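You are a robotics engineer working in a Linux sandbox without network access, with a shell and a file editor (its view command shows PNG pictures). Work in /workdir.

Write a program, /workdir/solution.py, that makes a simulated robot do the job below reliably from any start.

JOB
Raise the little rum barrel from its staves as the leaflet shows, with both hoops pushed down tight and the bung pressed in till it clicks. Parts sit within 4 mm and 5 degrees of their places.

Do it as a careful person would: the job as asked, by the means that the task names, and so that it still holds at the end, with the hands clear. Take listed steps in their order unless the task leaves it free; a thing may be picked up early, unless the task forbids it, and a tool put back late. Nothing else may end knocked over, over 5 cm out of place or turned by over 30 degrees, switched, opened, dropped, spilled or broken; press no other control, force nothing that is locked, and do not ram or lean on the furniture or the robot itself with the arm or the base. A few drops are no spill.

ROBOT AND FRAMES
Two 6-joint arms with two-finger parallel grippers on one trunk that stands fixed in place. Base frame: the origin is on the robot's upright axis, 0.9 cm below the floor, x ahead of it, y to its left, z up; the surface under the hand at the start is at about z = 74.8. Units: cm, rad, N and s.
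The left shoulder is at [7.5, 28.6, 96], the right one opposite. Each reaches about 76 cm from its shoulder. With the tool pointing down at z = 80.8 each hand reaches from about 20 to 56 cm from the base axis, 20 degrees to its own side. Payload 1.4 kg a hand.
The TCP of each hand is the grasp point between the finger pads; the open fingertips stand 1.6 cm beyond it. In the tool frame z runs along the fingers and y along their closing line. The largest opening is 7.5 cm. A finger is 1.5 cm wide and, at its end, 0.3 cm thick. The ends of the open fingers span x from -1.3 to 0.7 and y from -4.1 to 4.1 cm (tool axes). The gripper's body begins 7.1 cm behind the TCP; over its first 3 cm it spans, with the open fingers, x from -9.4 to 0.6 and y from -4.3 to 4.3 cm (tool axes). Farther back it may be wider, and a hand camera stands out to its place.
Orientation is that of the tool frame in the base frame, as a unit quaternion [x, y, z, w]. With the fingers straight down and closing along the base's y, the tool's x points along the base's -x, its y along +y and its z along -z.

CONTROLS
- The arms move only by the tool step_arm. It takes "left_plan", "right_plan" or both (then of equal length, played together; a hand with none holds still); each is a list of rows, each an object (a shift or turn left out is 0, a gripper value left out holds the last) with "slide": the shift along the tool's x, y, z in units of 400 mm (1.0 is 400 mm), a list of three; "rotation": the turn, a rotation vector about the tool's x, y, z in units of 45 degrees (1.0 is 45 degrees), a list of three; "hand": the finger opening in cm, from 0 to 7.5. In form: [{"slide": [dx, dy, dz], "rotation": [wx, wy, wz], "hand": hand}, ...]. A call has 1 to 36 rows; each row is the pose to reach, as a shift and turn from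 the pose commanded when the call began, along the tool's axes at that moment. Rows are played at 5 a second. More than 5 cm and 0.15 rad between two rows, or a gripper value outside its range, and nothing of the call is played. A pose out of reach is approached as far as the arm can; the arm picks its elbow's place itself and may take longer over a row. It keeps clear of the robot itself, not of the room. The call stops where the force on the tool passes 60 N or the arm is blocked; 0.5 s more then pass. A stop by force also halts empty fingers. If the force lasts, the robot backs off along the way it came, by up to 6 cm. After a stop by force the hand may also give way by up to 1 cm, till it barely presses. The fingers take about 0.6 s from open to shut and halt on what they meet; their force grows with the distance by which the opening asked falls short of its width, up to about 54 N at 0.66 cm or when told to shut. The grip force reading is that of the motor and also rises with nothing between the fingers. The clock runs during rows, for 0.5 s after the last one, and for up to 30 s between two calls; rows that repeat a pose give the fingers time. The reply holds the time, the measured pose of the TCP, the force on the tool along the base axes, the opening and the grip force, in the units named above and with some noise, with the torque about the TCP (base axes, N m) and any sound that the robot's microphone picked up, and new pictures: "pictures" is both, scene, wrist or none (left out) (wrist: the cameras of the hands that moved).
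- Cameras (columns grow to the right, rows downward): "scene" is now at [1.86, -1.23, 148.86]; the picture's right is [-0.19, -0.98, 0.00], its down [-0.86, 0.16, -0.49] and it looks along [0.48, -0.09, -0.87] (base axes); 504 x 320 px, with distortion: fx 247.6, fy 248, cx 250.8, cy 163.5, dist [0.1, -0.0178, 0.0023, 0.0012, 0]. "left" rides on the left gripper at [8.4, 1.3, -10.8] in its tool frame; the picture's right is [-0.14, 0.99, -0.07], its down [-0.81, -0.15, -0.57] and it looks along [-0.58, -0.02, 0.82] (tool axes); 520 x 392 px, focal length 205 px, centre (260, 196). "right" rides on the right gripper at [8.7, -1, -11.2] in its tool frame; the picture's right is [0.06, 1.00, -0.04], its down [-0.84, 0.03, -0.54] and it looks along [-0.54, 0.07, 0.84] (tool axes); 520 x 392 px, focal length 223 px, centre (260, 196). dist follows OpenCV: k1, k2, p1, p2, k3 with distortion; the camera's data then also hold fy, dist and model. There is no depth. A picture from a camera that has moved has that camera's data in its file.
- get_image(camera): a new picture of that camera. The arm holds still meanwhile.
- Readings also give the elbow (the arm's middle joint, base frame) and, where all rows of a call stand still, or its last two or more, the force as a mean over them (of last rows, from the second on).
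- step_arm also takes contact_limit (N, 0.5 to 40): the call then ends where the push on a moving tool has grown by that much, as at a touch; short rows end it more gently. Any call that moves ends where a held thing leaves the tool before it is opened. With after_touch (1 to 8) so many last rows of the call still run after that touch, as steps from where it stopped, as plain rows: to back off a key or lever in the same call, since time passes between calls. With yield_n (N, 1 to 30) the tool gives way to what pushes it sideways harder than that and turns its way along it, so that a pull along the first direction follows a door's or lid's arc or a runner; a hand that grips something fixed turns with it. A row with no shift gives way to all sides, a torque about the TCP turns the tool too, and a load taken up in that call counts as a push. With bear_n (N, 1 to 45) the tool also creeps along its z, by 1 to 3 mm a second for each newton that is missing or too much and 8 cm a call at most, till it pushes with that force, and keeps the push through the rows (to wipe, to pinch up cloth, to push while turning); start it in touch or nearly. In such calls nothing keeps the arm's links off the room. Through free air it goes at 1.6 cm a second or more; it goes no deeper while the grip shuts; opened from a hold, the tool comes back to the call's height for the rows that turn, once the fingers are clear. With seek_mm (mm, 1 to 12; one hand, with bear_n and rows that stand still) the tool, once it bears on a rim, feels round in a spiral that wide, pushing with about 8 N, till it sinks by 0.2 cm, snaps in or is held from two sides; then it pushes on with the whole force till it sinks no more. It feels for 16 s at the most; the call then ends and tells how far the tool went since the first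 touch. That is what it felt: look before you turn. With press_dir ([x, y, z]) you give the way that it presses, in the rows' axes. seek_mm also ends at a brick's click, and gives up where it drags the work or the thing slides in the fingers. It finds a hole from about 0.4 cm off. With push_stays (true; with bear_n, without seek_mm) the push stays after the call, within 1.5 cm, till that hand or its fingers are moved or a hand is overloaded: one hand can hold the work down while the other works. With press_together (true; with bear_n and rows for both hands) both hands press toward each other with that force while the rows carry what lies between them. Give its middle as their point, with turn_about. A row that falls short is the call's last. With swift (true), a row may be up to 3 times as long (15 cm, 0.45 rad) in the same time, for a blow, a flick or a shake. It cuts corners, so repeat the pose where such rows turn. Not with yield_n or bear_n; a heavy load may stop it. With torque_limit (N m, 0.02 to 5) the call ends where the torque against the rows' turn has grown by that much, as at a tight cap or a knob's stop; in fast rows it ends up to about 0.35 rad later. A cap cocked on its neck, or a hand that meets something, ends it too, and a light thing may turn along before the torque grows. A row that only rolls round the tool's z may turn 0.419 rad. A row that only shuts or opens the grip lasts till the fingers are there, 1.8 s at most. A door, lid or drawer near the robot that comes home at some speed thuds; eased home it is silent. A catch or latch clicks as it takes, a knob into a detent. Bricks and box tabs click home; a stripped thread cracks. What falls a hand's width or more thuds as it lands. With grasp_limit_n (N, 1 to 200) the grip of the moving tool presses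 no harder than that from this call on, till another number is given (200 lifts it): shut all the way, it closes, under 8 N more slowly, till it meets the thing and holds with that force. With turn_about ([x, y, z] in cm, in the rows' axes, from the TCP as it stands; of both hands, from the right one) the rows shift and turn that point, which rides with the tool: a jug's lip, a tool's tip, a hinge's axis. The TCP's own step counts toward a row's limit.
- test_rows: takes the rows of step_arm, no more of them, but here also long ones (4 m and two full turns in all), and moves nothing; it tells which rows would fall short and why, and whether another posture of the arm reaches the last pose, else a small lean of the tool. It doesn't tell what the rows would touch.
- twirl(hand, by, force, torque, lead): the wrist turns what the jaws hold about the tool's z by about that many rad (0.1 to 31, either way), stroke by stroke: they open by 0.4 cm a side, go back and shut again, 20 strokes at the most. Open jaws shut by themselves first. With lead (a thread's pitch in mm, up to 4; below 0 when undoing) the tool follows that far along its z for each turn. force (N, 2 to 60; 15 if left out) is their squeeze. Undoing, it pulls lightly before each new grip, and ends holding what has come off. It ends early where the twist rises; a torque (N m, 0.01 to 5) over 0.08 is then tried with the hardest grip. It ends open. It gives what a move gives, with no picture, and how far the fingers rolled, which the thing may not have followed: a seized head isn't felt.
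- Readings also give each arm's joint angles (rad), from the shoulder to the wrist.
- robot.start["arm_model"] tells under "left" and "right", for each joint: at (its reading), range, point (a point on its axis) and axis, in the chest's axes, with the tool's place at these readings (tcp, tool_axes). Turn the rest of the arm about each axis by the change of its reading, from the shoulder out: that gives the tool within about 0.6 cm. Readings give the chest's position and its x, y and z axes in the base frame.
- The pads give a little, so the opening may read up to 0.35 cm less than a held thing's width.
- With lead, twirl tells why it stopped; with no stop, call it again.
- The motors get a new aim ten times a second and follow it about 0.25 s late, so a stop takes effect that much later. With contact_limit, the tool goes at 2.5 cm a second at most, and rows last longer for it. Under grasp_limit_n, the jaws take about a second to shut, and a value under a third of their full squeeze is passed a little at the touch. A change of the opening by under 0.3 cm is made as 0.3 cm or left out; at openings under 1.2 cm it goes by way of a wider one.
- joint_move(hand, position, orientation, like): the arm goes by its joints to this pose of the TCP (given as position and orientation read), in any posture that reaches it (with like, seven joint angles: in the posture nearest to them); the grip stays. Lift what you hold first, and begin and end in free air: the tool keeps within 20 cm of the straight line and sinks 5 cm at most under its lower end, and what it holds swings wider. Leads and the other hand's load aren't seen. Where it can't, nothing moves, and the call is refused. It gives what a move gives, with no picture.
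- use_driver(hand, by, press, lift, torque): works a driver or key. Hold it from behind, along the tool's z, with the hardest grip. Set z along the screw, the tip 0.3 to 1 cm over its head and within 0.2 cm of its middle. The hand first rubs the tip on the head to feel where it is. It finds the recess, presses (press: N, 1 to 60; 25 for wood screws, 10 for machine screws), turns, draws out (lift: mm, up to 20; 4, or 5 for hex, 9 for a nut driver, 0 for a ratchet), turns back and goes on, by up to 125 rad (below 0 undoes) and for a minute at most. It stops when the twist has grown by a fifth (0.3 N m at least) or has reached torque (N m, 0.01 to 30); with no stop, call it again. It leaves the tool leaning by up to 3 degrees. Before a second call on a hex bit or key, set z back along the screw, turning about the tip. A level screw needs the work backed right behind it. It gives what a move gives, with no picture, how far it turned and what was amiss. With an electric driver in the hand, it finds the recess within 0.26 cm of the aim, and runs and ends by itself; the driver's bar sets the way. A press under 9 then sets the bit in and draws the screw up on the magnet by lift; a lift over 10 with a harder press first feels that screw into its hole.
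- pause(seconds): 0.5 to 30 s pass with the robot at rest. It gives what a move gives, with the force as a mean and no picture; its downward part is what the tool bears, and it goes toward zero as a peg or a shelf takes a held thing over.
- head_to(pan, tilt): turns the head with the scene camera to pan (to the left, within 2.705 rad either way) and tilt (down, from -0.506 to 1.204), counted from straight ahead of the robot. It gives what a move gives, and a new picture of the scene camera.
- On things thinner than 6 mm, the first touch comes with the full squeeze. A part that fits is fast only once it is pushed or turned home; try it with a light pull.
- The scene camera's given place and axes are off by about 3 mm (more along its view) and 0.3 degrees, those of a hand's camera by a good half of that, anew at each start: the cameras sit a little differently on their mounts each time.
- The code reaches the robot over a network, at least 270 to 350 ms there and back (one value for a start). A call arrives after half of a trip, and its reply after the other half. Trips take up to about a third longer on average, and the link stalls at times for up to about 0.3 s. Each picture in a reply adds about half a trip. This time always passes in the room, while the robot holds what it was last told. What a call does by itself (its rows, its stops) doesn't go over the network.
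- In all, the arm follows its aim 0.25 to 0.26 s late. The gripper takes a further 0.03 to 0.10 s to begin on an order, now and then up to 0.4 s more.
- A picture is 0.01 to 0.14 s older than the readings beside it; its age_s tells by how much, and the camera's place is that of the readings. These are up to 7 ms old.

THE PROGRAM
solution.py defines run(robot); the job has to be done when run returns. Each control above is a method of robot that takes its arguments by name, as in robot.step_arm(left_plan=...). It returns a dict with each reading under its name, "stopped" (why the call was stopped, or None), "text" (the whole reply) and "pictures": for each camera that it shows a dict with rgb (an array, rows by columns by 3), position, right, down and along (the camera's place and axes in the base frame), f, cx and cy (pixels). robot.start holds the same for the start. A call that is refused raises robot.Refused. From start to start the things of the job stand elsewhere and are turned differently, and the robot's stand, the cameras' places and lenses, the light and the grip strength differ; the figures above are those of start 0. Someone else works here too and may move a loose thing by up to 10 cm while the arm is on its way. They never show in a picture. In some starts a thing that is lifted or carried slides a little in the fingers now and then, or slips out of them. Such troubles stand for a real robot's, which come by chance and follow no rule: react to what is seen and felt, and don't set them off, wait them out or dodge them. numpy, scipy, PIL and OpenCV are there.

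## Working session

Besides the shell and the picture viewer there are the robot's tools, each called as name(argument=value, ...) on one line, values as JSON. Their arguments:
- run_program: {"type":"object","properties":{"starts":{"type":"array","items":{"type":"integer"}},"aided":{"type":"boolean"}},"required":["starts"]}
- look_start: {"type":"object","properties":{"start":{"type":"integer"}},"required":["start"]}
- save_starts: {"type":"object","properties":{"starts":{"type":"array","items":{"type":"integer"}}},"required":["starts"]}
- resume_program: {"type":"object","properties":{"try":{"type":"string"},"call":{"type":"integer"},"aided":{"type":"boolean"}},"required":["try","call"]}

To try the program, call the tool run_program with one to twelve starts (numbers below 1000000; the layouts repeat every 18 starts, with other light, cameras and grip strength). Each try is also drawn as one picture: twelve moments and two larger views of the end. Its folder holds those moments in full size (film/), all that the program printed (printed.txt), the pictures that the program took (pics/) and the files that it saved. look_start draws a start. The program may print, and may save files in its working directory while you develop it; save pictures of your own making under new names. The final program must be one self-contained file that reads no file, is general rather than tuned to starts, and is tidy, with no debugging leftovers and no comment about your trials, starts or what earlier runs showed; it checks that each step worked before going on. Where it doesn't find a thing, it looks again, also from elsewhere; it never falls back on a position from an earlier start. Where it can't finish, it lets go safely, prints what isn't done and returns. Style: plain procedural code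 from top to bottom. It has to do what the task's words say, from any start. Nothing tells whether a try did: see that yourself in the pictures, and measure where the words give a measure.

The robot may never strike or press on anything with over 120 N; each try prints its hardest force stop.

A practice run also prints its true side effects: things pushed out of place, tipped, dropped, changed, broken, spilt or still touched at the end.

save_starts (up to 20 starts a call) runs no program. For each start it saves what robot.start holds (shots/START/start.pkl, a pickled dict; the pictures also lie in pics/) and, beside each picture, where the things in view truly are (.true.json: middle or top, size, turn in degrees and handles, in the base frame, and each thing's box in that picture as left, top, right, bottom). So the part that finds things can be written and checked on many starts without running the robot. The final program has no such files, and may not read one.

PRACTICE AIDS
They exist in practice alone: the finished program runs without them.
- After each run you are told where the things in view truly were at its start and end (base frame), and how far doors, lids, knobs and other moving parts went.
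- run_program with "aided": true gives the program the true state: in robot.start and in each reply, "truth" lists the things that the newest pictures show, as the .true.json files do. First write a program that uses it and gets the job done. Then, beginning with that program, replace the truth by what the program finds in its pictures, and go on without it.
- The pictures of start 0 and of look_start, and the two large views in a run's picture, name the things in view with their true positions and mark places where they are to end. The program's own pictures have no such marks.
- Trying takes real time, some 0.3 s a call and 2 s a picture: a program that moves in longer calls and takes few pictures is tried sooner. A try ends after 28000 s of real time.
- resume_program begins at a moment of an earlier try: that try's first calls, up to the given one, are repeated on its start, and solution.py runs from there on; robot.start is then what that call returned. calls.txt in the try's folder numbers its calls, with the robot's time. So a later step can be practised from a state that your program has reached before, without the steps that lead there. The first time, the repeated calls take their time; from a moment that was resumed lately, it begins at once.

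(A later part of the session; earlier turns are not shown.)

View /workdir/pics/m.png

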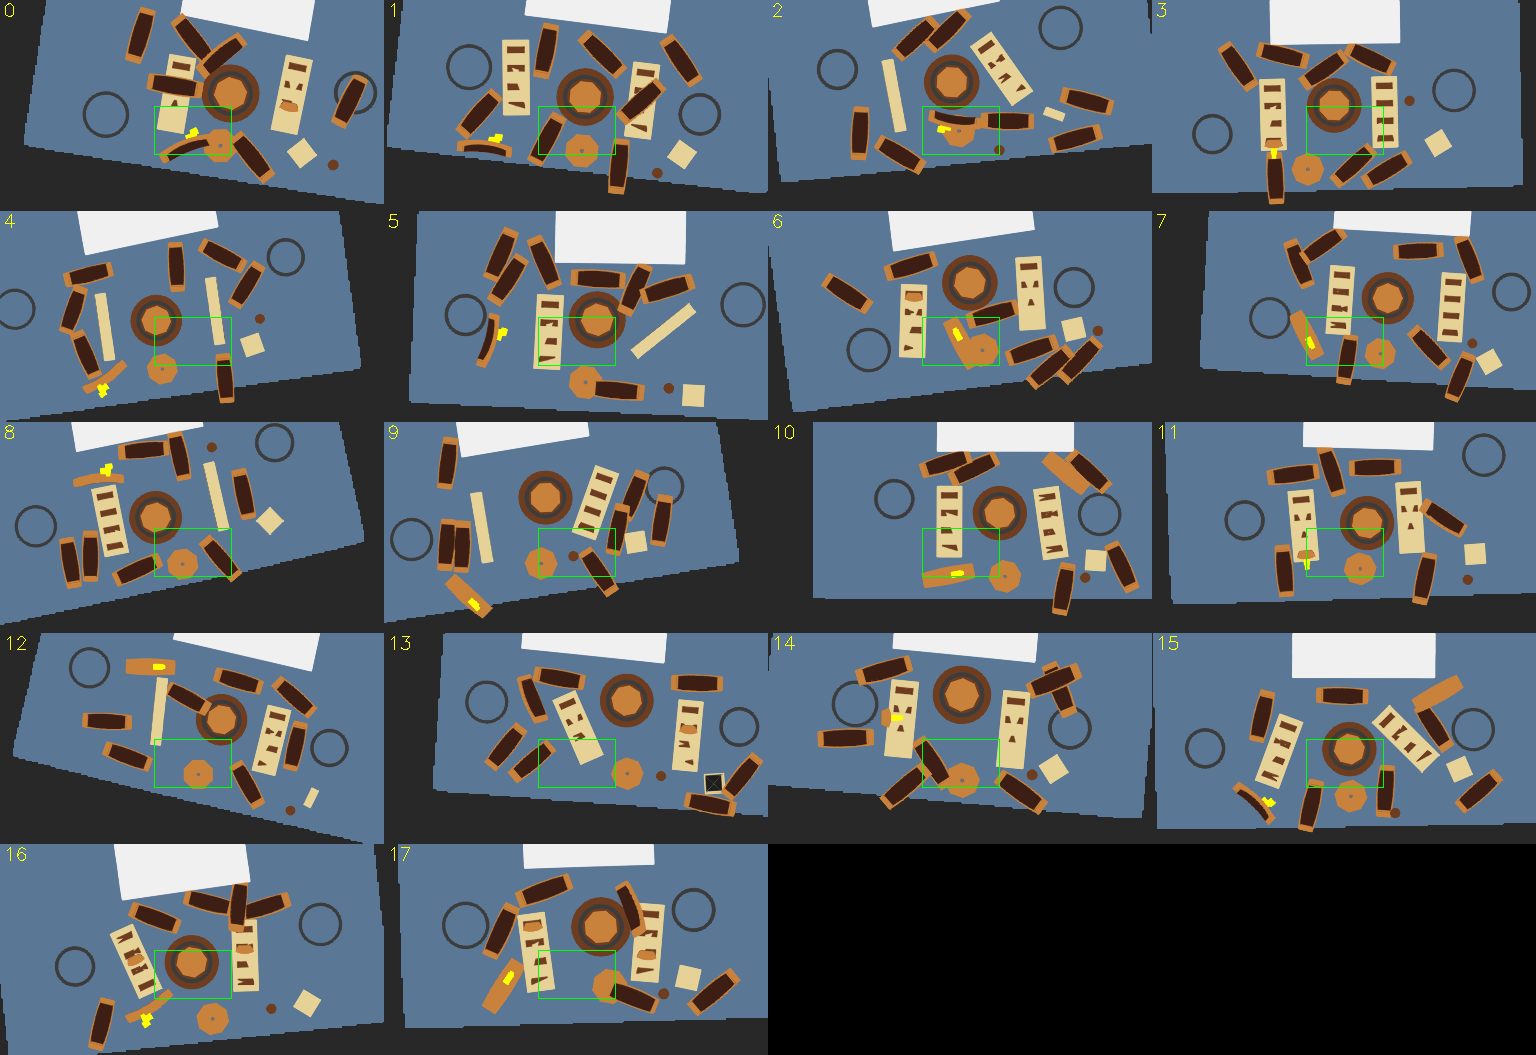

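```bash
cd /workdir && ls && wc -l src/*.py dev/*.py && ls runs/ && ls runs/023*/
```

```text
__pycache__
build.sh
dev
pics
runs
shots
solution.py
src
start0
tab.py
   145 src/1_geometry.py
   164 src/2_shapes.py
   213 src/3_calibration.py
    74 src/4_vision.py
   173 src/5_fitting.py
   309 src/6_finding.py
   240 src/7_moving.py
   508 src/8_taking.py
   178 src/9_job.py
    14 dev/a1.py
    26 dev/a10.py
    17 dev/a11.py
    14 dev/a2.py
    14 dev/a3.py
    27 dev/a4.py
    14 dev/a5.py
    13 dev/a6.py
    26 dev/a7.py
    32 dev/a8.py
    10 dev/a9.py
    15 dev/b1.py
    15 dev/b2.py
     9 dev/b3.py
    31 dev/choose.py
    52 dev/exp.py
    34 dev/fitm.py
    20 dev/grip.py
    55 dev/hooks.py
    40 dev/kin.py
    43 dev/ld.py
    21 dev/lk.py
    18 dev/m1.py
    35 dev/mock.py
    14 dev/mont.py
    15 dev/r1.py
    20 dev/r2.py
    27 dev/reach.py
    56 dev/sfm.py
     5 dev/t1.py
     3 dev/t2.py
    11 dev/t3.py
    33 dev/t4.py
    26 dev/t5.py
    12 dev/t6.py
    31 dev/t7.py
     6 dev/t8.py
    15 dev/why.py
    19 dev/why2.py
  2892 total
002_start1
003_start0
004_start0
005_start0
006_start15
006_start7
007_start7
008_start7
009_start7
010_start0
010_start1
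010_start11
010_start12
010_start13
010_start14
010_start16
010_start17
010_start2
010_start5
010_start8
010_start9
011_start10
011_start15
011_start3
011_start4
011_start6
011_start7
012_start16
013_start15
014_start15
015_start15
016_start14
016_start2
017_start14
017_start2
018_start15
019_start15
020_start15
021_start15
022_start15
023_start15
calls.txt
film
film.png
log.txt
looks
pics
printed.txt
snap723.pkl
snap740.pkl
snap763.pkl
snap769.pkl
snap820.pkl
solution.py
```

```bash
cd /workdir && cat src/1_geometry.py src/2_shapes.py src/3_calibration.py
```

```text
"""Raises the table barrel: foot, tap stave, oak staves, wide hoop, head, small hoop, bung.

Lengths are in cm and angles in rad. A pose is a 4x4 matrix in the base frame.
"""
import os

os.environ.setdefault("OPENBLAS_NUM_THREADS", "1")

import cv2
import numpy as np
from scipy.sparse.csgraph import dijkstra
from scipy.spatial import cKDTree
from scipy.spatial.distance import cdist
from scipy.spatial.transform import Rotation

HANDS = ("left", "right")
OTHER = {"left": "right", "right": "left"}
SIDE = {"left": -1.0, "right": 1.0}
EX, EY, EZ = np.eye(3)
EIGHTH = np.pi / 4


# ---------------------------------------------------------------- poses

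def pose(turn=np.eye(3), place=(0.0, 0.0, 0.0)):
    turn, place = np.asarray(turn), np.asarray(place)
    T = np.zeros(np.broadcast_shapes(turn.shape[:-2], place.shape[:-1]) + (4, 4))
    T[..., :3, :3] = turn
    T[..., :3, 3] = place
    T[..., 3, 3] = 1
    return T


def shift(x=0.0, y=0.0, z=0.0):
    return pose(place=np.stack(np.broadcast_arrays(x, y, z), -1))


def spin(axis, angle=1.0):
    vector = np.asarray(angle, float)[..., None] * axis
    return pose(Rotation.from_rotvec(vector.reshape(-1, 3)).as_matrix().reshape(vector.shape + (3,)))


def inverse(T):
    turn = np.swapaxes(T[..., :3, :3], -1, -2)
    return pose(turn, -(turn @ T[..., :3, 3:])[..., 0])


def apply(T, points):
    return np.asarray(points) @ np.swapaxes(T[..., :3, :3], -1, -2) + (T[:3, 3] if T.ndim == 2 else T[..., None, :3, 3])


def difference(A, B):
    """The turn and the shift, along the base axes, that lead from pose B to pose A."""
    return np.r_[Rotation.from_matrix(A[:3, :3] @ B[:3, :3].T).as_rotvec(), A[:3, 3] - B[:3, 3]]


def nudged(T, change):
    return pose(cv2.Rodrigues(np.array(change[:3], float))[0] @ T[:3, :3], T[:3, 3] + change[3:])


def norm(vectors):
    return np.sqrt(np.einsum("...i,...i", vectors, vectors))


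def unit(vectors):
    return vectors / np.maximum(norm(vectors), 1e-9)[..., None]


def dot(a, b):
    return np.einsum("...i,...i", a, b)


def grid(*values):
    return [axis.ravel() for axis in np.meshgrid(*values, indexing="ij")]


# ---------------------------------------------------------------- the arms' kinematics

JOINT_LOW = np.array([-1.3, -1.0, 0.45, -1.536, 0.2, -2.059])
JOINT_HIGH = np.array([1.9, 2.059, 2.8, 1.536, 2.94, 2.059])
UPPER_ARM, FOREARM, ELBOW_BEND, WRIST_LINK = 26.4, 25.224, 0.2402, 7.4
TCP_FROM_WRIST = np.array([4.4, 0.0, 16.63])


def arm_root(hand):
    return np.array([6.0, -30.0 * SIDE[hand], 96.0])


def arm_frames(hand, q):
    """For joint angles (..., 6): the tool's pose, a point on each joint's axis, and these axes."""
    side = SIDE[hand]
    q = np.moveaxis(np.asarray(q, float), -1, 0)[..., None]
    out = np.cos(q[0]) * EX + side * np.sin(q[0]) * EY
    across = np.cos(q[0]) * EY - side * np.sin(q[0]) * EX

    def along(angle):
        return np.sin(angle) * out + np.cos(angle) * EZ

    root = arm_root(hand) + 0 * out
    shoulder = root + 2 * out
    elbow = shoulder + UPPER_ARM * along(q[1])
    knuckle = elbow + FOREARM * along(q[1] + q[2] - ELBOW_BEND)
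    link, hinge = along(q[1] + q[2] + q[3]), along(q[1] + q[2] + q[3] + np.pi / 2)
    wrist = knuckle + WRIST_LINK * link
    z = np.sin(q[4]) * link + side * np.cos(q[4]) * across
    level = np.sin(q[4]) * across - side * np.cos(q[4]) * link
    x = np.cos(q[5]) * hinge + side * np.sin(q[5]) * level
    y = np.cos(q[5]) * level - side * np.sin(q[5]) * hinge
    turn = np.stack([x, y, z], -1)
    return (pose(turn, wrist + turn @ TCP_FROM_WRIST), np.stack([root, shoulder, elbow, knuckle, wrist, wrist], -2),
            np.stack([side * EZ + 0 * out, across, across, across, side * hinge, side * z], -2))


def tool_pose(hand, q):
    return arm_frames(hand, q)[0]


def joints_for(hand, T):
    """Joint angles for tool poses. A pose out of reach gets angles outside the joints' ranges."""
    side = SIDE[hand]
    wrist = T[..., :3, 3] - T[..., :3, :3] @ TCP_FROM_WRIST - arm_root(hand)
    out = unit(wrist * [1, 1, 0])
    across = np.cross(EZ, out)
    x, z = T[..., :3, 0], T[..., :3, 2]
    pitch = np.arctan2(dot(z, out), z[..., 2]) % (2 * np.pi)
    far = dot(wrist, out) - 2 - WRIST_LINK * np.sin(pitch)
    high = wrist[..., 2] - WRIST_LINK * np.cos(pitch)
    stretch = (far ** 2 + high ** 2 - UPPER_ARM ** 2 - FOREARM ** 2) / (2 * UPPER_ARM * FOREARM)
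    bend = np.arccos(np.clip(stretch, -1, 1))
    lift = np.arctan2(far, high) - np.arctan2(FOREARM * np.sin(bend), UPPER_ARM + FOREARM * np.cos(bend))
    hinge = np.cos(pitch)[..., None] * out - np.sin(pitch)[..., None] * EZ
    return np.stack([side * np.arctan2(out[..., 1], out[..., 0]), lift, bend + ELBOW_BEND,
                     pitch - lift - bend - ELBOW_BEND, np.arccos(np.clip(side * dot(z, across), -1, 1)),
                     side * np.arctan2(dot(x, np.cross(z, hinge)), dot(x, hinge))], -1)


def joint_room(q):
    """How far the joints are from their stops. The last of the elbow's way counts less, as it adds little reach."""
    elbow = q[..., 2] - JOINT_LOW[2]
    return np.minimum(np.minimum(q - JOINT_LOW, JOINT_HIGH - q).min(-1), elbow * (0.25 + 0.6 * abs(elbow)))


def jacobian(hand, q, point):
    _, points, axes = arm_frames(hand, q)
    return np.r_[axes.T, np.cross(axes, point - points).T]


# ---------------------------------------------------------------- shapes of the parts and of the robot

TABLE, OAK, CHAR, STEEL, WALNUT, PINE, FELT, PAPER, BRASS, ROBOT = range(10)


def loft(rings, paint):
    """Quads that join each ring of points to the next, and the paint of each quad."""
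    low, high = np.asarray(rings[:-1], float), np.asarray(rings[1:], float)
    quads = np.stack([low, np.roll(low, -1, 1), np.roll(high, -1, 1), high], 2)
    paint = np.asarray(paint)
    return quads.reshape(-1, 4, 3), np.broadcast_to(paint[:, None] if paint.ndim == 1 else paint, quads.shape[:2]).ravel()


def capped(rings):
    rings = np.asarray(rings, float)
    return np.concatenate([0 * rings[:1] + rings[0].mean(0), rings, 0 * rings[:1] + rings[-1].mean(0)])


def lathe(profile, paint, sides=32):
    """A turned body from its (radius, height) outline; with eight sides the radius is that of the flats."""
    angle = (np.arange(sides) + 0.5) * 2 * np.pi / sides
    grow = 1 / np.cos(np.pi / sides) ** (1 if sides == 8 else 0.75)
    return loft([np.c_[grow * r * np.cos(angle), grow * r * np.sin(angle), z + 0 * angle] for r, z in profile], paint)


def rectangle(x0, x1, y0, y1, z):
    return [(x1, y0, z), (x1, y1, z), (x0, y1, z), (x0, y0, z)]


def block(width, length, height, paint=PINE):
    rings = [rectangle(-width / 2, width / 2, -length / 2, length / 2, z) for z in (-height / 2, height / 2)]
    return loft(capped(rings), paint)


def patch(width, length, z, paint):
    """A slot in a block's top, or the felt under it."""
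    rings = [rectangle(-width * share, width * share, -length * share, length * share, z) for share in (0.51, 0.5, 0)]
    return loft(rings[1:], paint) if z > 0 else loft(rings[::-1], [paint, PINE])


def placed(T, part):
    return apply(T, part[0]), part[1]


def spread_over(lengths, step):
    """Even steps along each of these lengths: the length's number and the share of it, for every step."""
    counts = np.maximum(np.round(lengths / step), 1).astype(int)
    which = np.repeat(np.arange(len(counts)), counts)
    return which, (np.arange(len(which)) - (np.cumsum(counts) - counts)[which] + 0.5) / counts[which]


def solid(parts):
    """A body's faces, with points along its edges and on its skin."""
    quads, paint = (np.concatenate(column) for column in zip(*parts))
    normal = np.cross(quads[:, 2] - quads[:, 0], quads[:, 3] - quads[:, 1])
    real = norm(normal) > 1e-7
    quads, paint, normal = quads[real], paint[real], unit(normal[real])
    start, end = quads.reshape(-1, 3), np.roll(quads, -1, 1).reshape(-1, 3)
    real = np.flatnonzero(norm(end - start) > 0.15)
    twins = real[np.array(sorted(cKDTree((start + end)[real]).query_pairs(1e-6)))]
    start, run = start[twins[:, 0]], (end - start)[twins[:, 0]]
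    edge, share = spread_over(norm(run), 0.7)
    faces = twins[edge].T // 4
    strip, up = spread_over(norm(quads[:, 2:].mean(1) - quads[:, :2].mean(1)), 0.45)
    left, right = (quads[strip, a] + up[:, None] * (quads[strip, b] - quads[strip, a]) for a, b in ((0, 3), (1, 2)))
    spot, across = spread_over(norm(right - left), 0.45)
    return {"quads": quads, "paint": paint, "normal": normal, "radius": norm(quads).max(),
            "edge": start[edge] + share[:, None] * run[edge], "edge way": unit(run[edge]), "edge faces": faces,
            "crease": (dot(*normal[faces]) < 0.8) | np.not_equal(*paint[faces]),
            "skin": left[spot] + across[:, None] * (right - left)[spot], "skin face": strip[spot]}


# A stave's sections: height from its middle, and how far its flat inside and round outside are from the barrel's axis.
STAVE_SECTIONS = np.array([[-7.86, 4.31, 5.5], [-6.67, 4.31, 5.77], [-5.2, 4.75, 6.05], [-3.5, 5.07, 6.31],
                           [-1.8, 5.23, 6.49], [0, 5.27, 6.58], [1.4, 5.21, 6.58], [2.76, 5.08, 6.5], [2.76, 5.08, 6.37],
                           [4.6, 4.73, 6.16], [6.28, 4.21, 5.86], [6.28, 4.55, 5.86], [7.86, 4.55, 5.48]])
STAVE_RADIUS, STAVE_END, STAVE_LEDGE, STAVE_STEP = 6.0, 7.86, 6.28, 2.76
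TAP_POINTS = np.array([[1.2, 0, -3.2], [2.05, 0, -3.3], [2.05, 0, -2.5], [2.05, 0, -1.6], [3.0, 0, -3.25], [3.6, 0, -3.9]])
GROOVE_HEIGHT, BAND_HEIGHT, BAND_RADIUS = 2.15, 4.92, 6.2
HOOPS = {"wide hoop": (6.55, 6.27, 1.76), "small hoop": (6.07, 5.69, 1.48)}   # lower radius, upper radius, height


def stave():
    """Its middle is at the origin; x points out of the barrel and z up it."""
    angle = np.linspace(-EIGHTH / 2, EIGHTH / 2, 5)
    rings = [np.c_[np.r_[outside * np.cos(angle), inside, inside] - STAVE_RADIUS,
                   np.r_[outside * np.sin(angle), inside * np.tan(angle[[-1, 0]])], [z] * 7]
             for z, inside, outside in STAVE_SECTIONS]
    paint = np.full((len(rings) + 1, 7), OAK)
    paint[2:-3, 5] = CHAR
    return loft(capped(rings), paint)


def hoop(lower, upper, height):
    return lathe([(lower, 0), (upper, height), (upper - 0.17, height), (lower - 0.17, 0), (lower, 0)], STEEL)


SHAPES = {
    "oak stave": solid([stave()]),
    "tap stave": solid([stave(), placed(shift(1.7, 0, -3.2), block(2.8, 0.8, 0.8, BRASS)),
                        placed(shift(2.05, 0, -2.5), block(1.1, 1.3, 2.7, BRASS)),
                        placed(shift(3.45, 0, -3.7), block(1.2, 0.8, 1.7, BRASS))]),
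    "foot": solid([lathe([(0, 0), (8.2, 0), (8.2, 1.77), (7.82, GROOVE_HEIGHT), (5.72, GROOVE_HEIGHT), (6.29, BAND_HEIGHT),
                          (6.1, BAND_HEIGHT), (5.55, GROOVE_HEIGHT), (4.2, GROOVE_HEIGHT)],
                         [WALNUT] * 4 + [STEEL] * 3 + [WALNUT]),
                   lathe([(4.23, GROOVE_HEIGHT), (4.23, 3.33), (0, 3.33)], OAK, 8)]),
    "wide hoop": solid([hoop(*HOOPS["wide hoop"])]),
    "small hoop": solid([hoop(*HOOPS["small hoop"])]),
    "head": solid([lathe([(1, 0), (4.49, 0), (4.48, 0.78), (1, 0.78)], OAK, 8),
                   lathe([(1.56, 0.78), (1.56, 2.23), (0.77, 2.23), (0.77, 0)], [OAK, OAK, CHAR], 16)]),
    "bung": solid([lathe([(0, 0), (0.62, 0), (0.62, 1.3), (1.26, 1.3), (1.26, 2.6), (1.06, 2.8), (0, 2.8)], WALNUT, 16)]),
    "stave block": solid([block(7.45, 21.9, 2.98), patch(6.7, 21.2, -1.5, FELT)]
                         + [placed(shift(0, y), patch(4.8, 1.5, 1.5, WALNUT)) for y in (-8.25, -2.75, 2.75, 8.25)]),
    "bung block": solid([block(5.87, 5.87, 2.04), patch(5.15, 5.15, -1.03, FELT)]),
    "leaflet": solid([loft(capped([rectangle(0.72 * z, 0.72 * z + 0.5, -20, 20, z) for z in np.linspace(0, 25, 6)]), PAPER)])}

FINGER_SECTIONS = np.array([[-6.4, -6.0, 0.9, 2.4], [-4.6, -4.7, 0.8, 2.15], [-1.3, -2.6, 0.7, 0.7],
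                            [0.0, -1.75, 0.7, 0.45], [1.6, -0.6, 0.55, 0.2]])   # z, back x, front x, thickness
FINGERTIP = 1.6


def gripper_shape(opening):
    """The gripper, a little oversize, as it hides things in pictures."""
    half, slack = opening / 2, 0.3
    wide = max(half + 2.4, 4.4) + slack
    parts = [loft(capped([rectangle(-7.7, -1.1, -3.3, 3.3, z) for z in (-21, -9)]), ROBOT),
             loft(capped([rectangle(-9.7, 0.9, -4.7, 4.7, z) for z in (-10.3, -7)]), ROBOT),
             loft(capped([rectangle(-9.7, 1.2, -wide, wide, z) for z in (-7.7, -6)]), ROBOT)]
    for side in (-1, 1):
        rings = [rectangle(back - slack, front + slack, *sorted([side * (half - slack), side * (half + thick + slack)]),
                           z + slack * (z > 1)) for z, back, front, thick in FINGER_SECTIONS]
        parts.append(loft(capped(rings), ROBOT))
    return solid(parts)


def finger_balls():
    balls = []
    for z, count in ((1.45, 3), (0.9, 3), (0.3, 4), (-0.4, 4), (-1.2, 4), (-2.1, 4), (-3.2, 3), (-4.4, 3), (-5.8, 3)):
        back, front, thick = (np.interp(z, FINGER_SECTIONS[:, 0], column) for column in FINGER_SECTIONS.T[1:])
        radius = max(thick / 2, 0.15)
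        balls += [(x, radius, z, radius) for x in np.linspace(back + radius, front - radius, count)]
    return np.array(balls + [(-8.2, 1.2, -6.9, 1.2)])


FINGER_BALLS = finger_balls()
PALM_BALLS = np.array([(x, y, -8.3, 2.0) for x in (-7.7, -4.4, -1.1) for y in (-2.9, 0, 2.9)]
                      + [(-4.4, 0, -12, 3.2), (-4.4, 0, -16.6, 3.6), (2.5, 0, -10.6, 1.2), (5.2, 0, -11.3, 1.2),
                         (9.0, 0, -12.0, 3.0)])


def arm_balls(hand, q, opening):
    """Centres (..., n, 3) and radii of balls that cover the arm; those of the fingers come first."""
    T, points, axes = arm_frames(hand, q)
    finger = FINGER_BALLS + [0, opening / 2, 0, 0]
    tool = np.concatenate([finger, finger * [1, -1, 1, 1], PALM_BALLS])
    shoulder, elbow, knuckle, wrist = (points[..., k, :] for k in (1, 2, 3, 4))
    ahead = -SIDE[hand] * axes[..., 4, :]
    links = [(wrist + 6.5 * ahead, 4.2), ((wrist + knuckle) / 2 + 4 * ahead, 4.0), (knuckle, 4.8), (elbow, 6.5)]
    links += [(elbow + share * (knuckle - elbow), 4.5) for share in (0.2, 0.4, 0.6, 0.8)]
    links += [(shoulder + share * (elbow - shoulder), 4.0) for share in (0.55, 0.75)]
    return (np.concatenate([apply(T, tool[:, :3]), np.stack([centre for centre, _ in links], -2)], -2),
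            np.r_[tool[:, 3], [radius for _, radius in links]])


# ---------------------------------------------------------------- where the arms truly are

LAG = np.array([4, 12, 9, 8, 8, 6]) / 1000        # how far friction keeps each joint short of its command
PLAY = np.array([1.5, 2, 2, 3, 3, 3]) / 1000      # spread of each joint about the arm's error model
# The error model's terms, their usual values and their spread: per joint an offset, a gain, sag, backlash under
# gravity, backlash by the way it last moved and its play at this moment; then the turn and shift of the arm's root,
# and those of the camera on its bracket.
USUAL_ERRORS = np.ravel([[0, 7, 0, 0, 0, 0], [0, 4, 1, 2, 0, 0], [0, 3, 3, 12, 20, 0], [0, 0, 0, 2, 1, 0], [-2.7] + [-0.3] * 5,
                         [0] * 6, [0, -16, 0, 0, 0, 0], [0] * 6]) / 1000
ERROR_SPREAD = np.r_[0.01, 0.01, 0.012, 0.05, 0.04, 0.05, [0.003] * 6, [0.005] * 6, [0.002] * 6, 0.001, [0.0005] * 5, PLAY,
                     0.006, 0.008, 0.002, [0.3] * 3, [0.004] * 3, [0.12] * 3]
PLAY_TERMS = np.arange(30, 36)
ARM_TERMS = {"left": np.arange(0, 48), "right": np.arange(48, 96)}      # places in the world's covariance
SIZE_TERM = 96
HAND_LENGTH = 23.5        # the readings make up for what the wrist's offset does over this length,
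MOST_MADE_UP = 0.155      # as far as that takes no more than this of any joint
ROUGH_TABLE = 74.8
AREA = np.array([[8.0, -75.0], [88.0, 75.0]])     # where things are looked for


def read_pose(reply, hand):
    return pose(Rotation.from_quat(reply[hand + "_orientation"]).as_matrix(), reply[hand + "_position"])


def read_camera(picture):
    left, _, right = np.linalg.svd(np.c_[picture["right"], picture["down"], picture["along"]])
    return pose(left @ right, picture["position"])


def new_world(robot):
    """All that the program believes about the arms and the things, with one covariance over all of it."""
    things = [{"kind": kind, "T": None, "terms": SIZE_TERM + 1 + 6 * number + np.arange(6), "seat": None}
              for number, kind in enumerate(KINDS)]
    w = {"robot": robot, "things": things, "size": 1.0, "arms": {}, "grips": {}, "dice": np.random.default_rng(0),
         "doubt": np.diag(np.r_[ERROR_SPREAD, ERROR_SPREAD, 0.008, np.ones(6 * len(things))] ** 2)}
    for hand in HANDS:
        T = read_pose(robot.start, hand)
        w["arms"][hand] = {"command": T, "adrift": True, "read": joints_for(hand, T), "way": np.zeros(6), "held": None,
                           "mount": inverse(T) @ read_camera(robot.start["pictures"][hand]),
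                           "errors": USUAL_ERRORS.copy()}
    note_readings(w, robot.start)
    return w


def forget(w, terms, spread, kept=0.0):
    w["doubt"][terms] *= kept
    w["doubt"][:, terms] *= kept
    w["doubt"][terms, terms] += np.square(spread)


def note_readings(w, reply):
    for hand, arm in w["arms"].items():
        if hand + "_opening" in reply:
            q, arm["opening"] = joints_for(hand, read_pose(reply, hand)), max(reply[hand + "_opening"], 0.0)
        elif hand in reply["pictures"]:
            q = joints_for(hand, read_camera(reply["pictures"][hand]) @ inverse(arm["mount"]))
        else:
            continue
        kept = np.exp(-norm(q - arm["read"]) / 0.5 - min(norm(q - arm["read"]) / 0.1, 0.15))
        forget(w, ARM_TERMS[hand][PLAY_TERMS], PLAY * np.sqrt(1.02 - kept ** 2), kept)
        arm["errors"][PLAY_TERMS] *= kept
        arm["way"] = np.clip(arm["way"] + (q - arm["read"]) / 0.003, -1, 1)
        arm["read"] = q
    carry_along(w)


def carry_along(w):
    for hand, arm in w["arms"].items():
        if arm["held"]:
            arm["held"]["T"] = tool(w, hand) @ arm["grip"]


def root_shift(w, hand):
    errors = w["arms"][hand]["errors"]
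    return errors[-9:-6] + HAND_LENGTH * errors[3] * EX


def error_terms(w, hand, q, way):
    """The matrix that gives the joints' errors in this posture from the terms of the error model."""
    T, points, axes = arm_frames(hand, q)
    weights = [(1, 15.0, (points[1] + points[2]) / 2), (2, 10.0, (points[2] + points[3]) / 2),
               (3, 4.5, (points[3] + points[4]) / 2 - 2 * SIDE[hand] * axes[4]),
               (4, 4.0, points[4] + 2 * T[:3, 2]), (5, 6.0, apply(T, [-3.5, 0, -9]))]
    torque = sum((np.arange(6) <= link) * dot(np.cross(centre - points, -weight * EZ), axes)
                 for link, weight, centre in weights) / 100
    rigid = np.linalg.inv(np.r_[axes.T, np.cross(axes, points[0] - points).T])
    rigid[:, 3:] /= max(1, abs(rigid[:, 3:] @ root_shift(w, hand)).max() / MOST_MADE_UP)
    return np.hstack([np.eye(6) + HAND_LENGTH * rigid * (np.arange(6) == 3), np.diag(q - [0.4, 0.4, 1.4, 1.0, 1.57, 0]),
                      np.diag(torque / [1, 6, 4, 1.5, 1.5, 1]), np.diag(np.tanh(torque / 0.05)), np.diag(way), np.eye(6),
                      rigid, np.zeros((6, 6))])


def joint_errors(w, hand, q, way=None):
    """What has to be added to the joint readings q."""
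    arm = w["arms"][hand]
    return error_terms(w, hand, q, arm["way"] if way is None else way) @ arm["errors"]


def joints(w, hand):
    return w["arms"][hand]["read"] + joint_errors(w, hand, w["arms"][hand]["read"])


def tool(w, hand):
    return tool_pose(hand, joints(w, hand))


def mount(w, hand):
    return nudged(w["arms"][hand]["mount"], w["arms"][hand]["errors"][-6:])


def camera_slopes(w, view):
    """How a view's camera pose changes with the arm's error terms, and with its joints."""
    hand = view["hand"]
    T = view["T"] @ inverse(mount(w, hand))
    by_joints = jacobian(hand, joints_for(hand, T), view["T"][:3, 3])
    by_errors = by_joints @ view["terms"]
    by_errors[:, -6:] = np.kron(np.eye(2), T[:3, :3])
    return by_errors, by_joints


def plan_view(view, image, height, cell):
    """The image as it would look from straight above if all that it shows lay at this height."""
    camera = np.array([[view["f"], 0, view["centre"][0]], [0, view["f"], view["centre"][1]], [0, 0, 1]])
    to_table = np.array([[0, cell, AREA[0, 0]], [cell, 0, AREA[0, 1]], [0, 0, height], [0, 0, 1]])
    warp = camera @ inverse(view["T"])[:3] @ to_table
    rows, columns = ((AREA[1] - AREA[0]) / cell).astype(int)
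    plan = cv2.warpPerspective(image, warp, (columns, rows), flags=cv2.INTER_LINEAR | cv2.WARP_INVERSE_MAP)
    plan[warp[2, 0] * np.arange(columns) + warp[2, 1] * np.arange(rows)[:, None] + warp[2, 2] < 1] = 0
    return plan


def landmarks(view):
    """Distinct spots on and near the table: their rays, rough places and descriptions."""
    cell = 0.15
    light = tones(view["smooth"])[..., 0]
    light = plan_view(view, light, ROUGH_TABLE, cell)
    seen = plan_view(view, view["open"], ROUGH_TABLE, cell)
    detail = seen * (light - cv2.blur(light * seen, (25, 25)) / (cv2.blur(seen * np.float32(1), (25, 25)) + 1e-3))
    detail /= np.sqrt(cv2.blur(detail ** 2, (25, 25)) + 0.03 ** 2)
    detail = np.clip(128 + 45 * detail, 0, 255).astype(np.uint8)
    sift = cv2.SIFT_create(contrastThreshold=0.03, enable_precise_upscale=True)
    keys = {key.pt: key for key in sift.detect(detail, cv2.erode(seen, np.ones((13, 13))))}.values()
    keys = [cv2.KeyPoint(*key.pt, max(key.size, 3.5), 0) for key in sorted(keys, key=lambda key: -key.response)[:900]]
    keys, marks = sift.compute(detail, keys)
    places = np.array([[AREA[0, 0] + cell * key.pt[1], AREA[0, 1] + cell * key.pt[0], ROUGH_TABLE] for key in keys])
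    ahead = apply(inverse(view["T"]), places)
    return ahead / ahead[:, 2:], places, np.sqrt(marks / marks.sum(1, keepdims=True))


def matched_rays(views):
    """Spots that two views have in common: the two views' numbers and the ray in each."""
    spots, found = [landmarks(view) for view in views], []
    for i, (rays_i, places_i, marks_i) in enumerate(spots):
        for j, (rays_j, places_j, marks_j) in enumerate(spots[:i]):
            unlike = np.where(norm(places_i[:, None] - places_j) < 12, 2 - 2 * marks_i @ marks_j.T, 2)
            best, two = unlike.argmin(1), np.partition(unlike, 1, 1)
            sure = (two[:, 0] < 0.65 * np.minimum(two[:, 1], 0.4)) & (unlike.argmin(0)[best] == np.arange(len(best)))
            found += [(i, j, rays_i[k], rays_j[best[k]]) for k in np.flatnonzero(sure)]
    return [np.array(column) for column in zip(*found)]


def ray_misfit(first, second, ray_a, ray_b):
    """For pairs of rays from cameras with these poses: by how many pixels they miss each other, and where."""
    a, b = (first[:, :3, :3] @ ray_a[..., None])[..., 0], (second[:, :3, :3] @ ray_b[..., None])[..., 0]
    base = second[:, :3, 3] - first[:, :3, 3]
    plane_a, plane_b, both = np.cross(base, a), np.cross(base, b), np.cross(a, b)
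    miss = 210 * dot(a, plane_b) / np.sqrt(dot(plane_a, plane_a) + dot(plane_b, plane_b) + 2)
    return miss, first[:, :3, 3] + a * (dot(plane_b, both) / (dot(both, both) + 1e-9))[:, None]


def calibrate(w, views):
    """Finds both arms' errors, the views' true poses and the table's height from what the views have in common."""
    first, second, ray_a, ray_b = matched_rays(views)
    blue = [bluish(view) for view in views]
    count, terms = len(views), len(ERROR_SPREAD)
    spread = np.r_[ERROR_SPREAD, ERROR_SPREAD, np.tile(PLAY, count), 100.0]
    spread[PLAY_TERMS] = spread[terms + PLAY_TERMS] = 1e-5
    state, rows = np.zeros(len(spread)), np.arange(len(first))
    for blur in (12, 12, 8, 5, 3, 2, 1.5, 1, 1, 0.7, 0.7, 0.5, 0.5, 0.5, 0.5, 0.5):
        chain = np.zeros((6 * count + 1, len(state)))
        chain[-1, -1] = 1
        for k, view in enumerate(views):
            hand, own = view["hand"], slice(2 * terms + 6 * k, 2 * terms + 6 * k + 6)
            shared = slice(HANDS.index(hand) * terms, (HANDS.index(hand) + 1) * terms)
            errors = w["arms"][hand]["errors"] = USUAL_ERRORS + state[shared]
            view["terms"] = error_terms(w, hand, view["read"], view["way"])
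            view["T"] = tool_pose(hand, view["read"] + view["terms"] @ errors + state[own]) @ mount(w, hand)
            chain[6 * k:6 * k + 6, shared], chain[6 * k:6 * k + 6, own] = camera_slopes(w, view)
        cameras = np.array([view["T"] for view in views])
        miss, spot = ray_misfit(cameras[first], cameras[second], ray_a, ray_b)
        slope = np.zeros((2, len(rows), 6 * count + 1))
        slope[1, :, -1] = -1
        for axis, step in enumerate(1e-5 * np.eye(6)):
            moved = np.array([nudged(camera, step) for camera in cameras])
            for which, pair in ((first, (moved[first], cameras[second])), (second, (cameras[first], moved[second]))):
                new_miss, new_spot = ray_misfit(*pair, ray_a, ray_b)
                slope[:, rows, 6 * which + axis] = 1e5 * np.array([new_miss - miss, new_spot[:, 2] - spot[:, 2]])
        weight = (blur / (blur ** 2 + miss ** 2)) ** 2
        wide = norm(cameras[first, :3, 3] - cameras[second, :3, 3]) > 10
        flat = wide & (abs(miss) < blur) & (abs(spot - [48, 0, 75]) < [28, 60, 4]).all(1)
        for k, view in enumerate(views):
            flat[first == k] &= sample(blue[k], pixels(view, ray_a[first == k])) > 0
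        table = np.median(spot[flat, 2]) if flat.any() else np.nan
        rise = np.where(flat, spot[:, 2] - table, 0)
        level = flat * (blur <= 1) * (0.25 / (0.25 ** 2 + rise ** 2)) ** 2
        slope, weight = slope.reshape(2 * len(rows), -1), np.r_[weight, level]
        doubt = np.linalg.inv(chain.T @ (slope.T * weight @ slope) @ chain + np.diag(spread ** -2))
        state -= doubt @ (chain.T @ (slope.T @ (weight * np.r_[miss, rise])) + state / spread ** 2)
    w["doubt"][:SIZE_TERM, :SIZE_TERM] = 2 * doubt[:SIZE_TERM, :SIZE_TERM]
    w["table"] = table
    return flat.sum() >= 10
```

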